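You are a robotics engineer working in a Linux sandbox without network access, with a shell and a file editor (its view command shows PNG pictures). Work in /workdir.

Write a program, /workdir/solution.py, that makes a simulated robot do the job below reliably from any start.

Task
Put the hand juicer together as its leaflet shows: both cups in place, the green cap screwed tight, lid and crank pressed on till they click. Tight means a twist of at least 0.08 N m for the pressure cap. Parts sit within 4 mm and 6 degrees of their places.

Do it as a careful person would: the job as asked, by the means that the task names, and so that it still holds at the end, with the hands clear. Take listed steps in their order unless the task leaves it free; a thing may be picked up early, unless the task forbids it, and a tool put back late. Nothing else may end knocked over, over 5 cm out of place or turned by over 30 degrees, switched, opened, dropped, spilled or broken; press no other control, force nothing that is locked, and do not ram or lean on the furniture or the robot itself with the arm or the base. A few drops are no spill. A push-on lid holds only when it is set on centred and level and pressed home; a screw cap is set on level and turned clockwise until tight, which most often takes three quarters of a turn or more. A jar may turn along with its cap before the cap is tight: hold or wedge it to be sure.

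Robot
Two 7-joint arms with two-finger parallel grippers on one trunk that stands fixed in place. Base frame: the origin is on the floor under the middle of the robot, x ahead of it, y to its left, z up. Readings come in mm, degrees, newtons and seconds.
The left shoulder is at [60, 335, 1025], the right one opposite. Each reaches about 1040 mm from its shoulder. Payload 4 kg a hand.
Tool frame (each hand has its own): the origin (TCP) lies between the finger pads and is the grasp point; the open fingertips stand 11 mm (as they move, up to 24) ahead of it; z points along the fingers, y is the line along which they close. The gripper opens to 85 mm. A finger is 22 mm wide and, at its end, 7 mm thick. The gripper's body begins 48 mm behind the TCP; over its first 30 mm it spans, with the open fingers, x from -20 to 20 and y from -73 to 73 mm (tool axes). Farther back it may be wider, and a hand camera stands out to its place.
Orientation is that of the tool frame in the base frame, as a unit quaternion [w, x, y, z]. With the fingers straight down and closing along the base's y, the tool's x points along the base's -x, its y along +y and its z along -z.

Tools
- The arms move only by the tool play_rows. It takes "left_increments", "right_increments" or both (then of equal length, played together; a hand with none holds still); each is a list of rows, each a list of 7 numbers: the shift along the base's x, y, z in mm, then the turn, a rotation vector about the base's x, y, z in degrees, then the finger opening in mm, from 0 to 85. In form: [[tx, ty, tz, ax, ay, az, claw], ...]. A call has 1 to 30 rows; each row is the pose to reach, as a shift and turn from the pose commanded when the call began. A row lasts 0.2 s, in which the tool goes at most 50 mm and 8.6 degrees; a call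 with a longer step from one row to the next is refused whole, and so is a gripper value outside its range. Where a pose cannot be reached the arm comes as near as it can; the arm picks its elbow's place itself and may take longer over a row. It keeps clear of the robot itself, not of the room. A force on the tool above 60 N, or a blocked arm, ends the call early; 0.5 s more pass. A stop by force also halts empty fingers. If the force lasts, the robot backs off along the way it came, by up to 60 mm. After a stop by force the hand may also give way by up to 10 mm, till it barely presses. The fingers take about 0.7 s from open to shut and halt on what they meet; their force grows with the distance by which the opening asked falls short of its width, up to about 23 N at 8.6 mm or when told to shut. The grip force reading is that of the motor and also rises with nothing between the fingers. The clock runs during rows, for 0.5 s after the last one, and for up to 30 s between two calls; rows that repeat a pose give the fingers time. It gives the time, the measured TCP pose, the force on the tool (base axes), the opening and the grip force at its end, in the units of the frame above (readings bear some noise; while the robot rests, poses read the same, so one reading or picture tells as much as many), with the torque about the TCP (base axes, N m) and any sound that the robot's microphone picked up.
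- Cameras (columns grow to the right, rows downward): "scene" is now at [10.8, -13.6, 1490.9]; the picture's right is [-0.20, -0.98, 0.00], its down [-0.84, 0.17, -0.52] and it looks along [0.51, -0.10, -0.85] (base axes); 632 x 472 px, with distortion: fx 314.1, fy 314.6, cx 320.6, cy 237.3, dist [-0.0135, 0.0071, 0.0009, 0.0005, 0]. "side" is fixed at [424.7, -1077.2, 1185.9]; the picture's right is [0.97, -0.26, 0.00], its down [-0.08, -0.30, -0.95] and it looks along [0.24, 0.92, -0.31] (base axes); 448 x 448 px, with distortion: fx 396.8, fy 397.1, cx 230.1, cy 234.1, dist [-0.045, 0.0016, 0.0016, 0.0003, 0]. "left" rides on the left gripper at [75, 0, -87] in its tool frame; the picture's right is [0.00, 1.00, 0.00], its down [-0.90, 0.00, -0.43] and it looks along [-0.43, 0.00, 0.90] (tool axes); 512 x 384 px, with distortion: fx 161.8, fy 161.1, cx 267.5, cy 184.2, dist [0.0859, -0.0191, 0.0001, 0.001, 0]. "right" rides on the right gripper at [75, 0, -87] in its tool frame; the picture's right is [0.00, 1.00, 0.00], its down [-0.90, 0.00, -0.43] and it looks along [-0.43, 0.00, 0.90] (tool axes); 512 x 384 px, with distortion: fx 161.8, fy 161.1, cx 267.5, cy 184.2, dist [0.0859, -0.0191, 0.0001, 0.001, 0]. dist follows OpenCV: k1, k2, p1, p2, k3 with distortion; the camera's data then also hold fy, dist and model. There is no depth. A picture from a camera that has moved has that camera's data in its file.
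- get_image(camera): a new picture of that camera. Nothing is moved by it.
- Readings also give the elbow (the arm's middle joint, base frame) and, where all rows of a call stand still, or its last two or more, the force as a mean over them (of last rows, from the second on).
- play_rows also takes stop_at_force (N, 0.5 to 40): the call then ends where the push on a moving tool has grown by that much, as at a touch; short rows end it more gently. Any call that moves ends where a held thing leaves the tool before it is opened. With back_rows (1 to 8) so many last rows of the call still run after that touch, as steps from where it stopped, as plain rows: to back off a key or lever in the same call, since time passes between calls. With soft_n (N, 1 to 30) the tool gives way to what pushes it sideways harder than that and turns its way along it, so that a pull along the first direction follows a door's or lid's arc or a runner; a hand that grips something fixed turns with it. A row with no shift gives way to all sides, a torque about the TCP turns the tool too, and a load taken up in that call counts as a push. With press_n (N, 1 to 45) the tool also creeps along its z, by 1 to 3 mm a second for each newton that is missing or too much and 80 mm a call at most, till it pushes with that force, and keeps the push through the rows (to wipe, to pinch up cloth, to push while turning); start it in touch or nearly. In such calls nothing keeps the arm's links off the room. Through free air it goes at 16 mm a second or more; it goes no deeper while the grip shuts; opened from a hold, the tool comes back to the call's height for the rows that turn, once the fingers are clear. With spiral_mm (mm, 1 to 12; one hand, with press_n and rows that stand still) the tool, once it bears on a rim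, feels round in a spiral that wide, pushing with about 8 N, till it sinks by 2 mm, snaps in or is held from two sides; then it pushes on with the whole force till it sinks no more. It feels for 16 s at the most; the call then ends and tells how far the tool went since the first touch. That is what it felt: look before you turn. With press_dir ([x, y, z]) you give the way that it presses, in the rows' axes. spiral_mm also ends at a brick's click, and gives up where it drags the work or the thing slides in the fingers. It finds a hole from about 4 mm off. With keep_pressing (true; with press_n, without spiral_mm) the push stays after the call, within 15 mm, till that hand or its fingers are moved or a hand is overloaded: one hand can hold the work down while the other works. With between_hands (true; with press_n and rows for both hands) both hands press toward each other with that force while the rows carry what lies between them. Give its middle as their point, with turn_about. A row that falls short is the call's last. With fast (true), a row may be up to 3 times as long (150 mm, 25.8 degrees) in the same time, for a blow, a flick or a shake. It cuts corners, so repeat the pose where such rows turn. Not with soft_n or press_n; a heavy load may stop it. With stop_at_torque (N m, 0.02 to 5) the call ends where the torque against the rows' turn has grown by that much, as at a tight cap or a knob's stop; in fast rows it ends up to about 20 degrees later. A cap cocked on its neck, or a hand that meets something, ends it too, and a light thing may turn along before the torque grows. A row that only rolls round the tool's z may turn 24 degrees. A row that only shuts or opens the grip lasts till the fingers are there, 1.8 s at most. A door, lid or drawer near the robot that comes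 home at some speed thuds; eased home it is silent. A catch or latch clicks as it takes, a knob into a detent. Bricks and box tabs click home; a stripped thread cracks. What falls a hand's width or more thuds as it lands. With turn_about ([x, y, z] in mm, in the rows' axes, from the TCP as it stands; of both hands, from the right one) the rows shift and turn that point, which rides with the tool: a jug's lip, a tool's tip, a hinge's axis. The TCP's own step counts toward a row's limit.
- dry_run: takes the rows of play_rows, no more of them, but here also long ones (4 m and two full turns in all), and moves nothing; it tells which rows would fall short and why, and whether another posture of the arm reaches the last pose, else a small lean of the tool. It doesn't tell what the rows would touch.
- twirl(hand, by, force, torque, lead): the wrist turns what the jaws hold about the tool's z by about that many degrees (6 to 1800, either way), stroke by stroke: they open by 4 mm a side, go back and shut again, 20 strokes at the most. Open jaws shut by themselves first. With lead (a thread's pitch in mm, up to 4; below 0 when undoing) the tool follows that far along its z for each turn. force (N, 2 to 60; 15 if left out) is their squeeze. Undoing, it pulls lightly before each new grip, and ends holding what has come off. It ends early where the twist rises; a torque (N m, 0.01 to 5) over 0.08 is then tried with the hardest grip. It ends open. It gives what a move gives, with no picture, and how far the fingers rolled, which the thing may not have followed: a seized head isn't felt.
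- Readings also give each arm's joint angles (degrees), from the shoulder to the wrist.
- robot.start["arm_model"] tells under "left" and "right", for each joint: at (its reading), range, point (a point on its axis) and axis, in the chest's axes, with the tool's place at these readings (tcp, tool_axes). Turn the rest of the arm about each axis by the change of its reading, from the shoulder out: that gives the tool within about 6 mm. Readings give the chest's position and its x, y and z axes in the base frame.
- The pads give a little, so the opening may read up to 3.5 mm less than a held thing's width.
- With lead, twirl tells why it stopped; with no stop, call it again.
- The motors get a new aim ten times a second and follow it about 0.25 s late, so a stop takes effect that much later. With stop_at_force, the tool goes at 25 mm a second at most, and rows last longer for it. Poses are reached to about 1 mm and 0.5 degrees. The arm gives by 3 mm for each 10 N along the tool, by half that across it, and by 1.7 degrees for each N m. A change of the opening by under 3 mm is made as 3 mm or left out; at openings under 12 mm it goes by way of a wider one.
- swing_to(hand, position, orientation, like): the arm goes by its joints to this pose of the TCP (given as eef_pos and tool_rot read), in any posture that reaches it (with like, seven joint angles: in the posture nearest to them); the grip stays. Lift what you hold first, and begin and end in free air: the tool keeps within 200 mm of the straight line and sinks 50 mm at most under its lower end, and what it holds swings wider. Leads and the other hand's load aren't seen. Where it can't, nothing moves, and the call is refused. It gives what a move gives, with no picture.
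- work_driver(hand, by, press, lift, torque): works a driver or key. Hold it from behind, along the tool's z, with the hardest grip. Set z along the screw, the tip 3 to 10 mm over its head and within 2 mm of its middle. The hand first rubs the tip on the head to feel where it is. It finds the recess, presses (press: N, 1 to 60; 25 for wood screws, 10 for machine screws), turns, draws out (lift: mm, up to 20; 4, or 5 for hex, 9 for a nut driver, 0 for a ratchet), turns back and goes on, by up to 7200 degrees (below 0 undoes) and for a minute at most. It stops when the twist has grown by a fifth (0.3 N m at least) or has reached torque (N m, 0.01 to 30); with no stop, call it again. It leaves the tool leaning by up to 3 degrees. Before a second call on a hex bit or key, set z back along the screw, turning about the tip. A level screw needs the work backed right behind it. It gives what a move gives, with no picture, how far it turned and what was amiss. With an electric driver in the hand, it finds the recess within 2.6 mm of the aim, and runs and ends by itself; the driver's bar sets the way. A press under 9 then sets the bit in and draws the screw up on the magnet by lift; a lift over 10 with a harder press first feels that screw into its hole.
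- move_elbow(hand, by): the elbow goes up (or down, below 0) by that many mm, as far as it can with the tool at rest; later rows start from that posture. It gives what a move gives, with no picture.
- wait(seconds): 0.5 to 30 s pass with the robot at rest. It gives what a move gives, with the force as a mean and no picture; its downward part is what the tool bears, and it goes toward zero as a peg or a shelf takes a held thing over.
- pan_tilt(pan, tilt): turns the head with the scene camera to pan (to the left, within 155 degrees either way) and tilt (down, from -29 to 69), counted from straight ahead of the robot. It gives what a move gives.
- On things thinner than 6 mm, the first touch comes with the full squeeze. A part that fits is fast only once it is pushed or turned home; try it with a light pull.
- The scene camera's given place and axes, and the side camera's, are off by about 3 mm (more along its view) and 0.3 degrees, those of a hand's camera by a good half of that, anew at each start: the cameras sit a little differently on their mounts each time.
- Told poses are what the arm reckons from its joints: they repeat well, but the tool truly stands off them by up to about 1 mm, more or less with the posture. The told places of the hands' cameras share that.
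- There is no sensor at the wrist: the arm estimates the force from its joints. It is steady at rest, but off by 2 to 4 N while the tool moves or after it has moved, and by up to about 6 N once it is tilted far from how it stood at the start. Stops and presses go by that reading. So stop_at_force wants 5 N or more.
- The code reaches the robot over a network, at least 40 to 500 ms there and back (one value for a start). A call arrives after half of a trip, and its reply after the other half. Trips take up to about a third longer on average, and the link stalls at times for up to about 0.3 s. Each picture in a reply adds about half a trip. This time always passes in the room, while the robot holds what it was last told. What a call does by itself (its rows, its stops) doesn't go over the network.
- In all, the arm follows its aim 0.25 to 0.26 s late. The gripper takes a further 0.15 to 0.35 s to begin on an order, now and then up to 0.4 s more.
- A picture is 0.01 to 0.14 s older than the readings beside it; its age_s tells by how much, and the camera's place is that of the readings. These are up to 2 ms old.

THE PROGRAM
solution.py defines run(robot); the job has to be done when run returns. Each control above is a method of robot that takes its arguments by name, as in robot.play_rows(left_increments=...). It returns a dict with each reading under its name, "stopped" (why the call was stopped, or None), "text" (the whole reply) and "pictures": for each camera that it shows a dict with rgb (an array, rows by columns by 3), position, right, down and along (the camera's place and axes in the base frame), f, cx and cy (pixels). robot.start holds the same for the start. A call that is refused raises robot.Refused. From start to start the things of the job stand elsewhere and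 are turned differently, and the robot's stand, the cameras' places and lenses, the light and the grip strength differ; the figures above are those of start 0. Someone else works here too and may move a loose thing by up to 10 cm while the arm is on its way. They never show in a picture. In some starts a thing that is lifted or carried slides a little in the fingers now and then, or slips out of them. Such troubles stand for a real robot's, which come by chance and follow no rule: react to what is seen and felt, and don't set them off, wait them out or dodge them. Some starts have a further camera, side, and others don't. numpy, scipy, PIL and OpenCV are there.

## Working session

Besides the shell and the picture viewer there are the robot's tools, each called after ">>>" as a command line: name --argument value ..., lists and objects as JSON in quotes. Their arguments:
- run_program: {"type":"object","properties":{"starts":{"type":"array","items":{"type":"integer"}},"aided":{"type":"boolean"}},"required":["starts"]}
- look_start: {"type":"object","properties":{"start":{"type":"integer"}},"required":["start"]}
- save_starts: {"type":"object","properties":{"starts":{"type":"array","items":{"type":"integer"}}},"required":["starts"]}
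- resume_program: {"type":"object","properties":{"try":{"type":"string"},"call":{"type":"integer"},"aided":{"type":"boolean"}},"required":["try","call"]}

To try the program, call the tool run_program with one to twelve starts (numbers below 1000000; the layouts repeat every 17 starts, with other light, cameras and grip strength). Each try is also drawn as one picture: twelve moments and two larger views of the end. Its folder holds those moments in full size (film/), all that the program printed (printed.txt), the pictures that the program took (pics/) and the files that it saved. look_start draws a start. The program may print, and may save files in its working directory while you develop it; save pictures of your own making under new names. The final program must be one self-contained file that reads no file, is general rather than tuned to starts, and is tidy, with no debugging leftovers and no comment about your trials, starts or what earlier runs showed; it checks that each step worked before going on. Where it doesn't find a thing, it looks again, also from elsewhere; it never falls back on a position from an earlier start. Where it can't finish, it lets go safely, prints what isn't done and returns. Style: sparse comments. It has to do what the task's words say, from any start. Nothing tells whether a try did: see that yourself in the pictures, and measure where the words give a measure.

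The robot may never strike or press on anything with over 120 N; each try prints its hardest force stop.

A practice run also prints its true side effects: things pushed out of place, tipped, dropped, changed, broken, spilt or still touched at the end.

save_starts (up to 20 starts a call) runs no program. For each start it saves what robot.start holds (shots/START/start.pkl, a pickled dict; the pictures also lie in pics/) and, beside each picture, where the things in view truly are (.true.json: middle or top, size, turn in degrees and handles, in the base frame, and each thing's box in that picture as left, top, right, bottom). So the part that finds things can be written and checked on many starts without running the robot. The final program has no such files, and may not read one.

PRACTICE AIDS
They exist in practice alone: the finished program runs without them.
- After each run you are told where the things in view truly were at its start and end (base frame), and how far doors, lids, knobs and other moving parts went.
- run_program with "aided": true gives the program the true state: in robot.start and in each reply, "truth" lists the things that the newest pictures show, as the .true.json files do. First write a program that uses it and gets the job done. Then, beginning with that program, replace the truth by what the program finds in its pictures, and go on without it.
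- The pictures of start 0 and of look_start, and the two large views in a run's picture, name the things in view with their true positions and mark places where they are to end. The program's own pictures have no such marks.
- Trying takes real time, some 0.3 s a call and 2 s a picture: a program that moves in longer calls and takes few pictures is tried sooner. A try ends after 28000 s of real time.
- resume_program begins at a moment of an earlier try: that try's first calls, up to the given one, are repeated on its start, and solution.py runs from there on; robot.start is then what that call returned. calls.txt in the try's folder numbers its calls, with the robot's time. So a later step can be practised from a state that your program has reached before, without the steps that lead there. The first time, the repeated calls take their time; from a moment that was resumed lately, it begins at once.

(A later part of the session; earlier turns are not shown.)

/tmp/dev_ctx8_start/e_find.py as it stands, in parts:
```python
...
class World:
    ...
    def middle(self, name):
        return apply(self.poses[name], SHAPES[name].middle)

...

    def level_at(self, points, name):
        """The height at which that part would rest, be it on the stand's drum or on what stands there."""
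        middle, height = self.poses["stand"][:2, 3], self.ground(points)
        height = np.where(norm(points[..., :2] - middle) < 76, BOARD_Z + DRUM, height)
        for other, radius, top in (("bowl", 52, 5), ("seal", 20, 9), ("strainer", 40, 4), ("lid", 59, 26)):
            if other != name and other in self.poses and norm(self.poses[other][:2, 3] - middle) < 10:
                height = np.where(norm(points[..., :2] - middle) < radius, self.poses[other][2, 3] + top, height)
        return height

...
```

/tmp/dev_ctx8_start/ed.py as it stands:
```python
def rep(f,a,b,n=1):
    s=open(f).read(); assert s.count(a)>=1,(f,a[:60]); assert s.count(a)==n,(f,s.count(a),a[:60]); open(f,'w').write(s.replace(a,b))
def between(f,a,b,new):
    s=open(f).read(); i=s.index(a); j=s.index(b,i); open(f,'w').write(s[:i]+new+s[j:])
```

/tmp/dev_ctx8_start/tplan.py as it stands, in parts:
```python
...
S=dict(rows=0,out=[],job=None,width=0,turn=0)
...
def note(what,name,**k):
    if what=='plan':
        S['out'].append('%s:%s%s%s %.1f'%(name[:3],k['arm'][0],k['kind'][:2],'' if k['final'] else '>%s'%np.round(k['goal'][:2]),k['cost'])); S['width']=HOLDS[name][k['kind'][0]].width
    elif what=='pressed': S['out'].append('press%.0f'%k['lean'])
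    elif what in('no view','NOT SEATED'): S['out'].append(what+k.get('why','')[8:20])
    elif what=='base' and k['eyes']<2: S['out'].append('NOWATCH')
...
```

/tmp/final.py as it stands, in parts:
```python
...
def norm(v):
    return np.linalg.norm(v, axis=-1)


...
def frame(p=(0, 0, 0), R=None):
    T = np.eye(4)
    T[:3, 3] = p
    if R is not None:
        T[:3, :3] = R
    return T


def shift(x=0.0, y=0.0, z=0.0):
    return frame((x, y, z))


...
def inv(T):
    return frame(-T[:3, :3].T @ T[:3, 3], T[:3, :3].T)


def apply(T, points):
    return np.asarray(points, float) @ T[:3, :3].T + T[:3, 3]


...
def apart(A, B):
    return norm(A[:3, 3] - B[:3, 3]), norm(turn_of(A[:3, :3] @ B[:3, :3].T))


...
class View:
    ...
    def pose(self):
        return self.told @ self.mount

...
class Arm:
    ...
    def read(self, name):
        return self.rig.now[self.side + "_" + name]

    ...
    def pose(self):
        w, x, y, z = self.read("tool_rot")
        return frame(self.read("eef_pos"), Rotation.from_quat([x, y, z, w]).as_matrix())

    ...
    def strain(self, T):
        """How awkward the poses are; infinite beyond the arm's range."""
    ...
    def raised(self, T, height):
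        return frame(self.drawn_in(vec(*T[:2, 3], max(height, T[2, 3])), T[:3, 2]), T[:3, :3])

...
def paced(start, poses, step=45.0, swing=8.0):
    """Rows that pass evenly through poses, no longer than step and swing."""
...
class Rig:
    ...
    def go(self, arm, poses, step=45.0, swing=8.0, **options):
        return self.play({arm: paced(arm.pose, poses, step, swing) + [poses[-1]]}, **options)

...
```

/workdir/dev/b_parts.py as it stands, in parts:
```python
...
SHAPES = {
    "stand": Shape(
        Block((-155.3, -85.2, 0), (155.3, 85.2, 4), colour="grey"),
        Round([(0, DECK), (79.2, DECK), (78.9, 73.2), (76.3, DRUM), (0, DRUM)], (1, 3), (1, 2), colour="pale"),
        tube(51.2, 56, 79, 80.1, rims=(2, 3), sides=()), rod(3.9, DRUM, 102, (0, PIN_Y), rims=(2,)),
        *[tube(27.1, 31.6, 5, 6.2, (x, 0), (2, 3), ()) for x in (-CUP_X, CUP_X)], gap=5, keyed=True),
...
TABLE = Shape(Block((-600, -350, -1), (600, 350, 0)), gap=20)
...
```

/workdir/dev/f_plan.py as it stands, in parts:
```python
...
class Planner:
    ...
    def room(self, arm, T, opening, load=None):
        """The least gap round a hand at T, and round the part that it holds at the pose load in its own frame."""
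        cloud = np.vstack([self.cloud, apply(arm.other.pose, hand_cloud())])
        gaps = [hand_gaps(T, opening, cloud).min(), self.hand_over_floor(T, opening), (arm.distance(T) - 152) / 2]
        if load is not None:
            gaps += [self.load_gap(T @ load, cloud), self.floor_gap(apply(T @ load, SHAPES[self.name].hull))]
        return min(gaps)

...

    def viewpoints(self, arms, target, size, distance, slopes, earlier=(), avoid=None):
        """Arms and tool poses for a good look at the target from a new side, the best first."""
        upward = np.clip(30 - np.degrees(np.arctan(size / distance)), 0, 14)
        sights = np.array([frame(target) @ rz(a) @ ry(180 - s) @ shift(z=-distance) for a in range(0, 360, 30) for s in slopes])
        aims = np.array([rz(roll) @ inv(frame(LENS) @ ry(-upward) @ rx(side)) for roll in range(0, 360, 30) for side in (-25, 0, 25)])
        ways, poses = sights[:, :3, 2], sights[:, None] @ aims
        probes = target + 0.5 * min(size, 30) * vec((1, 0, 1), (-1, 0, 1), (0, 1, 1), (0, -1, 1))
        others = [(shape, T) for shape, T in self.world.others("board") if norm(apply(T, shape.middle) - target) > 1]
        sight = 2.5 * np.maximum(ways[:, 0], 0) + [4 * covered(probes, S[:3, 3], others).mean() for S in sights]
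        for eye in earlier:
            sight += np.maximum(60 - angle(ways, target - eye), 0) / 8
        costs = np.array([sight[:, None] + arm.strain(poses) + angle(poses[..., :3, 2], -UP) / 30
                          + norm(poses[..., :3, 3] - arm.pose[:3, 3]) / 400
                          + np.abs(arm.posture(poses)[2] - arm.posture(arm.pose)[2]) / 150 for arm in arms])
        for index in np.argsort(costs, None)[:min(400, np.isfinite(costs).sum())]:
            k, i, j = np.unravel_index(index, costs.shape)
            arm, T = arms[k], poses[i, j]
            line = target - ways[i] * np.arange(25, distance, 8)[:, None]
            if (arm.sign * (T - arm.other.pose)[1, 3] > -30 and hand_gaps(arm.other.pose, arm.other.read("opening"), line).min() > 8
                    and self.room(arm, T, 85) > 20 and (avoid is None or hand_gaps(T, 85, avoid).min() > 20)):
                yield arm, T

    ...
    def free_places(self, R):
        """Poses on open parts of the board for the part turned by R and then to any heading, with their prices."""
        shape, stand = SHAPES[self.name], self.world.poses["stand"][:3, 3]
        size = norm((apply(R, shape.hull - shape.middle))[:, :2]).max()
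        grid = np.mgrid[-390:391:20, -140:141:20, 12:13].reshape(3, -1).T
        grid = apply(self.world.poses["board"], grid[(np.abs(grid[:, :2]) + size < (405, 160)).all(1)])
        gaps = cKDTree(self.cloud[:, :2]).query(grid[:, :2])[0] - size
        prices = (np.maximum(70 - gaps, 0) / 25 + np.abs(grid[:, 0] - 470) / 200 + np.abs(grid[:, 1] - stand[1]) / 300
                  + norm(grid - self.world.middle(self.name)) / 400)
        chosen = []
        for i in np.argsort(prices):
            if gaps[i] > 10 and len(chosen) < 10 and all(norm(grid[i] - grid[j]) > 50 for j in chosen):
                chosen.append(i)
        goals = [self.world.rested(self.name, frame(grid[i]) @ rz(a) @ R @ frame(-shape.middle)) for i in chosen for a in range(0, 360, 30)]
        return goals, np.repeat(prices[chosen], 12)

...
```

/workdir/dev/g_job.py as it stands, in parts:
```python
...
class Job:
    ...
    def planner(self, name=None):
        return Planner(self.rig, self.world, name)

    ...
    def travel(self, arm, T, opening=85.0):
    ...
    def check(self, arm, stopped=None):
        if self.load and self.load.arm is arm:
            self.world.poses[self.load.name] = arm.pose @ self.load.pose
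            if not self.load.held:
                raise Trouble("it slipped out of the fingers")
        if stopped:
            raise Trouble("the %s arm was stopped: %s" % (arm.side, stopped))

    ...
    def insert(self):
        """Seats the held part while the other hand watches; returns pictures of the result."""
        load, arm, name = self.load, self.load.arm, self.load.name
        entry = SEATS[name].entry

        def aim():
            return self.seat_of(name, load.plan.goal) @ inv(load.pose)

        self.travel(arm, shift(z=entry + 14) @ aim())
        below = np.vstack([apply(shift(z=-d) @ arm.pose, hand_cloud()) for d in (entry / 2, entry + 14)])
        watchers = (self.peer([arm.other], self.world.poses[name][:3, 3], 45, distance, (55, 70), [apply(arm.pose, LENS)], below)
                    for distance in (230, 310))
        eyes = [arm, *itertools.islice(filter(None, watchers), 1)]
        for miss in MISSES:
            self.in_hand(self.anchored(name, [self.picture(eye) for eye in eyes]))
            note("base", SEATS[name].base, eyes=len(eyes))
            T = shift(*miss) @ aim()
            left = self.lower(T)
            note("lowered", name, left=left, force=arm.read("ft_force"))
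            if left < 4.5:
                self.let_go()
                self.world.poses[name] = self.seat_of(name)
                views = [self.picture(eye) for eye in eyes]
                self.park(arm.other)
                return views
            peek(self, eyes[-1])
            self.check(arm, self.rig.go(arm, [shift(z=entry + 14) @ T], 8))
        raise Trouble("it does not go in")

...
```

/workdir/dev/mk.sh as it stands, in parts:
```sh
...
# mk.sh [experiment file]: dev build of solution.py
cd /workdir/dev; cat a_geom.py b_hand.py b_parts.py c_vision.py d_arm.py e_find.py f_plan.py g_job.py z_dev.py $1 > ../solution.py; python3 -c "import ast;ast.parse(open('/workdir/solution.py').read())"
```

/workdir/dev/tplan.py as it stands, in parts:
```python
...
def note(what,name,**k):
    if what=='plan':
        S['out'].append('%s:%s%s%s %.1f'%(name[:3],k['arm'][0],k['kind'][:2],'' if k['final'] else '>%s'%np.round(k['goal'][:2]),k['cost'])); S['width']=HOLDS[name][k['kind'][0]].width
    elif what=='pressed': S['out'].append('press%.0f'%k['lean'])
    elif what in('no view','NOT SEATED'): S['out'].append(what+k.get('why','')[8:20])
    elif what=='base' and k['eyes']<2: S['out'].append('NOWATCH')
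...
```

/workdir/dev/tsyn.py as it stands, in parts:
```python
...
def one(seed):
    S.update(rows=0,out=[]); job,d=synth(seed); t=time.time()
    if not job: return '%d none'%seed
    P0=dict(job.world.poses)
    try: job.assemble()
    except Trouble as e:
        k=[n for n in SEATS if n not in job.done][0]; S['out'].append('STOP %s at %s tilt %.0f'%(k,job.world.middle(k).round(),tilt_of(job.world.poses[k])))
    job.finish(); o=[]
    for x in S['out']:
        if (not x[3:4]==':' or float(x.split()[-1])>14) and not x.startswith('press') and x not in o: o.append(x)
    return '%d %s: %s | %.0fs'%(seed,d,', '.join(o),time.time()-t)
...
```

```bash
cd /workdir/dev; cat > t.py <<'EOF'
from ed import *
rep('e_find.py','''    def level_at(self, points, name):''','''    def brink(self, points):
        """From 1 at the table's edge to 0 well inside: how easily a thing that tumbles there ends on the floor."""
        inside = TABLE.solids[0].half - np.abs(apply(inv(self.table), points))
        return np.exp(-np.maximum(inside[..., :2].min(-1), 0) / 75)

    def level_at(self, points, name):''')
f='f_plan.py'
rep(f,'''                  + norm(grid - self.world.middle(self.name)) / 400)''','''                  + norm(grid - self.world.middle(self.name)) / 400 + 4 * self.world.brink(grid))''')
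rep(f,'''    def viewpoints(self, arms''','''    def inland(self, arm, load, goal):
        """Where to lift the held part for its way to the tool pose goal: where it is, unless that is at the table's edge."""
        A, opening, here = arm.pose, arm.read("opening"), self.world.middle(self.name)
        if self.world.brink(here) < 0.2 or goal[2, 3] < A[2, 3] + 70:
            return A
        steps, least = np.mgrid[0:301:30, -300:301:30, 0:1].reshape(3, -1).T, min(12, self.room(arm, A, opening, load) - 2)
        crowding = np.exp(-cKDTree(self.cloud[:, :2]).query((here + steps)[:, :2])[0] / 50)
        costs = 1000 * self.world.brink(here + steps) + 300 * crowding + norm(steps) + norm((goal[:3, 3] - A[:3, 3] - steps)[:, :2])
        for step in itertools.takewhile(np.any, steps[np.argsort(costs)]):
            B = frame(step) @ A
            above = [arm.raised(B, z) for z in np.arange(B[2, 3], goal[2, 3], 40)]
            if (arm.strain(np.array(above)).max() < 4 and all(self.room(arm, T, opening, load) > 22 for T in above)
                    and all(self.room(arm, T, opening, load) > least for T in paced(A, [B], 15))):
                return B
        return A

    def viewpoints(self, arms''')
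f='g_job.py'
rep(f,'''        self.travel(arm, shift(z=entry + 14) @ aim())
''','''        inland = self.planner(name).inland(arm, load.pose, shift(z=entry + 14) @ aim())
        if apart(arm.pose, inland)[0] > 1:
            note("inland", name, by=inland[:3, 3] - arm.pose[:3, 3], brink=self.world.brink(apply(inland @ load.pose, SHAPES[name].middle)))
            self.check(arm, self.rig.go(arm, [inland]))
        self.travel(arm, shift(z=entry + 14) @ aim())
''')
rep('tplan.py','''    elif what=='pressed':''','''    elif what=='inland': S['out'].append('in%s %.2f'%(k['by'][:2].round().astype(int),k['brink']))
    elif what=='pressed':''')
rep('tsyn.py',"not x.startswith('press')","not x.startswith(('press','in['))")
EOF
python3 t.py; time python3 tplan.py | sed 's/ [0-9]*\.[0-9],/,/g; s/:[lr]([-0-9, ]*)//g' | cut -c1-260
```

```text
0: pul, jui, bow, cap, sea, in[120 150] 0.07, str>[ 724. -348.], str, aug, in[150  90] 0.07, lid, press0, pus, in[180 -60] 0.05, cra>[ 681. -395.], cra, press8 | 523s sim, 31s cpu
1: pul, jui, bow, cap, sea, str>[ 724. -346.], str, aug, in[ 210 -150] 0.03, lid, press8, pus, cra>[626. 199.], cra, press8 | 536s sim, 43s cpu
2: pul, jui, bow, cap, sea, in[60 30] 0.14, str, aug, in[150  90] 0.07, lid, press0, pus, cra>[565. 250.], cra>[489. 197.], cra, press0 | 528s sim, 32s cpu
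3: pul, jui>[ 573. -376.], jui, bow, cap>[509. 228.], cap, sea, str>[ 556. -315.], str, aug, lid, press0, pus, in[ 120 -180] 0.08, cra>[ 607. -284.], cra, press0 | 572s sim, 49s cpu
4: pul, jui, bow, cap, sea, str>[ 584. -136.], str, aug, lid, press0, pus, cra>[525. 381.], cra, press0 | 554s sim, 35s cpu
5: pul, jui, bow, cap, sea, in[120 120] 0.12, str, aug, in[150  30] 0.05, lid, press8, pus, in[150 -90] 0.05, cra>[ 633. -318.], cra>[ 700. -319.], cra, press8 | 526s sim, 31s cpu
6: pul, jui, bow, cap, sea, str, aug, in[150 -90] 0.06, lid, press0, pus, in[150  90] 0.04, cra, press0 | 495s sim, 29s cpu
7: pul, jui, bow, cap, sea, in[120 150] 0.10, str, aug, in[ 90 120] 0.12, lid, press0, pus, cra>[511. 154.], cra>[465. 156.], cra, press0 | 529s sim, 31s cpu
8: pul, jui>[ 547. -192.], jui, bow, cap, sea, in[ 90 120] 0.09, str, aug, in[120 150] 0.05, lid, press0, pus, cra>[ 638. -257.], cra, press0 | 539s sim, 37s cpu
9: pul, jui, bow, cap, in[120 -90] 0.06, sea, in[150 120] 0.06, str, aug, in[90 90] 0.06, lid, press0, pus, cra, press0 | 476s sim, 16s cpu
10: pul, jui, bow, cap, sea, str, aug, in[150  90] 0.05, lid, press0, pus, cra>[536. 249.], cra>[529. 271.], cra, press0 | 559s sim, 32s cpu
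11: pul, jui, bow, cap, sea, in[90 90] 0.10, str>[481. 246.], str, aug, lid, press0, pus, cra>[509. 237.], cra, press0 | 537s sim, 29s cpu
12: cap>[ 803. -237.], pul, jui, bow, cap, sea, in[90 90] 0.12, str, aug, in[150  60] 0.05, lid, press16, pus, cra>[ 793. -294.], cra, press16 | 542s sim, 38s cpu
13: pul, jui, bow, cap, sea, in[ 90 -60] 0.10, str, aug, lid, press8, pus, in[ 120 -120] 0.11, cra>[429.  52.], cra, press16 | 518s sim, 22s cpu
14: pul>[683. 324.], pul>[663. 291.], pul, jui, bow, cap>[584. 258.], cap, sea, str, aug, in[150  90] 0.04, lid, press0, pus, in[120 150] 0.05, cra>[ 688. -250.], cra, press8 | 605s sim, 42s cpu
15: pul, jui, bow, cap, in[210  90] 0.03, sea, str, aug, in[150 -30] 0.06, lid, press0, pus, in[ 150 -150] 0.05, cra>[616. 281.], cra>[591. 285.], cra, press0 | 536s sim, 30s cpu
16: pul, jui, bow, cap, sea, str, aug, lid, press0, pus, in[150  90] 0.04, cra>[598. 367.], cra, press0 | 523s sim, 20s cpu
real	4m42.800s
user	9m1.237s
sys	0m0.765s
```

```bash
cd /workdir; ls dev; wc -l dev/[a-g]_*.py dev/z_dev.py; cat dev/mk.sh; cat dev/fin.py
```

```text
a_geom.py
anom.py
b_hand.py
b_parts.py
c_vision.py
calib.pkl
d_arm.py
dimfit.py
dims.py
e1.py
e2.py
e3.py
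e4.py
e_find.py
ed.py
f_plan.old
f_plan.py
fin.py
fing.py
fitdims.py
fitdims2.py
g_job.old
g_job.py
lib0.py
load.py
mk.sh
ov.py
rl.py
stats.py
stats2.py
t.py
t_hand.py
tfind.py
tplan.py
tr.py
tshow.py
tsyn.py
view.py
why.py
world0.pkl
world1.pkl
world10.pkl
world11.pkl
world12.pkl
world13.pkl
world14.pkl
world15.pkl
world16.pkl
world17.pkl
world18.pkl
world19.pkl
world2.pkl
world3.pkl
world4.pkl
world5.pkl
world6.pkl
world7.pkl
world8.pkl
world9.pkl
x1.py
x10.py
x2.py
x3.py
x4.py
x5.py
x6.py
x7.py
x8.py
x9.py
z_dev.py
   266 dev/a_geom.py
    55 dev/b_hand.py
    65 dev/b_parts.py
   267 dev/c_vision.py
   188 dev/d_arm.py
   284 dev/e_find.py
   314 dev/f_plan.py
   604 dev/g_job.py
    69 dev/z_dev.py
  2112 total
#!/bin/bash
# mk.sh [experiment file]: dev build of solution.py
cd /workdir/dev; cat a_geom.py b_hand.py b_parts.py c_vision.py d_arm.py e_find.py f_plan.py g_job.py z_dev.py $1 > ../solution.py; python3 -c "import ast;ast.parse(open('/workdir/solution.py').read())"
"""Builds the final solution.py: the modules without the development hooks."""
import ast,sys
src=''.join(open(f'/workdir/dev/{m}.py').read() for m in 'a_geom b_hand b_parts c_vision d_arm e_find f_plan g_job'.split())
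drop=set()
for n in ast.walk(ast.parse(src)):
    if isinstance(n,ast.Expr) and isinstance(n.value,ast.Call) and getattr(n.value.func,'id','') in('note','peek','checkpoint'):
        drop|=set(range(n.lineno,n.end_lineno+1))
out=''.join(l for i,l in enumerate(src.splitlines(True),1) if i not in drop)
tree=ast.parse(out)
for f in ast.walk(tree):
    if isinstance(f,ast.FunctionDef):
        st={n.id for n in ast.walk(f) if isinstance(n,ast.Name) and isinstance(n.ctx,ast.Store)}|{h.name for h in ast.walk(f) if isinstance(h,ast.ExceptHandler) and h.name}|{a.arg for a in f.args.args}
        ld={n.id for n in ast.walk(f) if isinstance(n,ast.Name) and isinstance(n.ctx,ast.Load)}
        if st-ld-{'_','self'}: print('unused in',f.name,st-ld-{'_','self'})
used={n.id for n in ast.walk(tree) if isinstance(n,ast.Name) and isinstance(n.ctx,ast.Load)}|{n.attr for n in ast.walk(tree) if isinstance(n,ast.Attribute) and isinstance(n.ctx,ast.Load)}
defs={n.name for n in ast.walk(tree) if isinstance(n,(ast.FunctionDef,ast.ClassDef))}|{n.id for s in tree.body if isinstance(s,ast.Assign) for n in ast.walk(s) if isinstance(n,ast.Name) and isinstance(n.ctx,ast.Store)}|{n.attr for n in ast.walk(tree) if isinstance(n,ast.Attribute) and isinstance(n.ctx,ast.Store)}
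print('never used:',defs-used-{'run','__init__'}); print(len(out.splitlines()),'lines, longest',max(map(len,out.splitlines())))
open(sys.argv[1] if sys.argv[1:] else '/workdir/solution.py','w').write(out)
```

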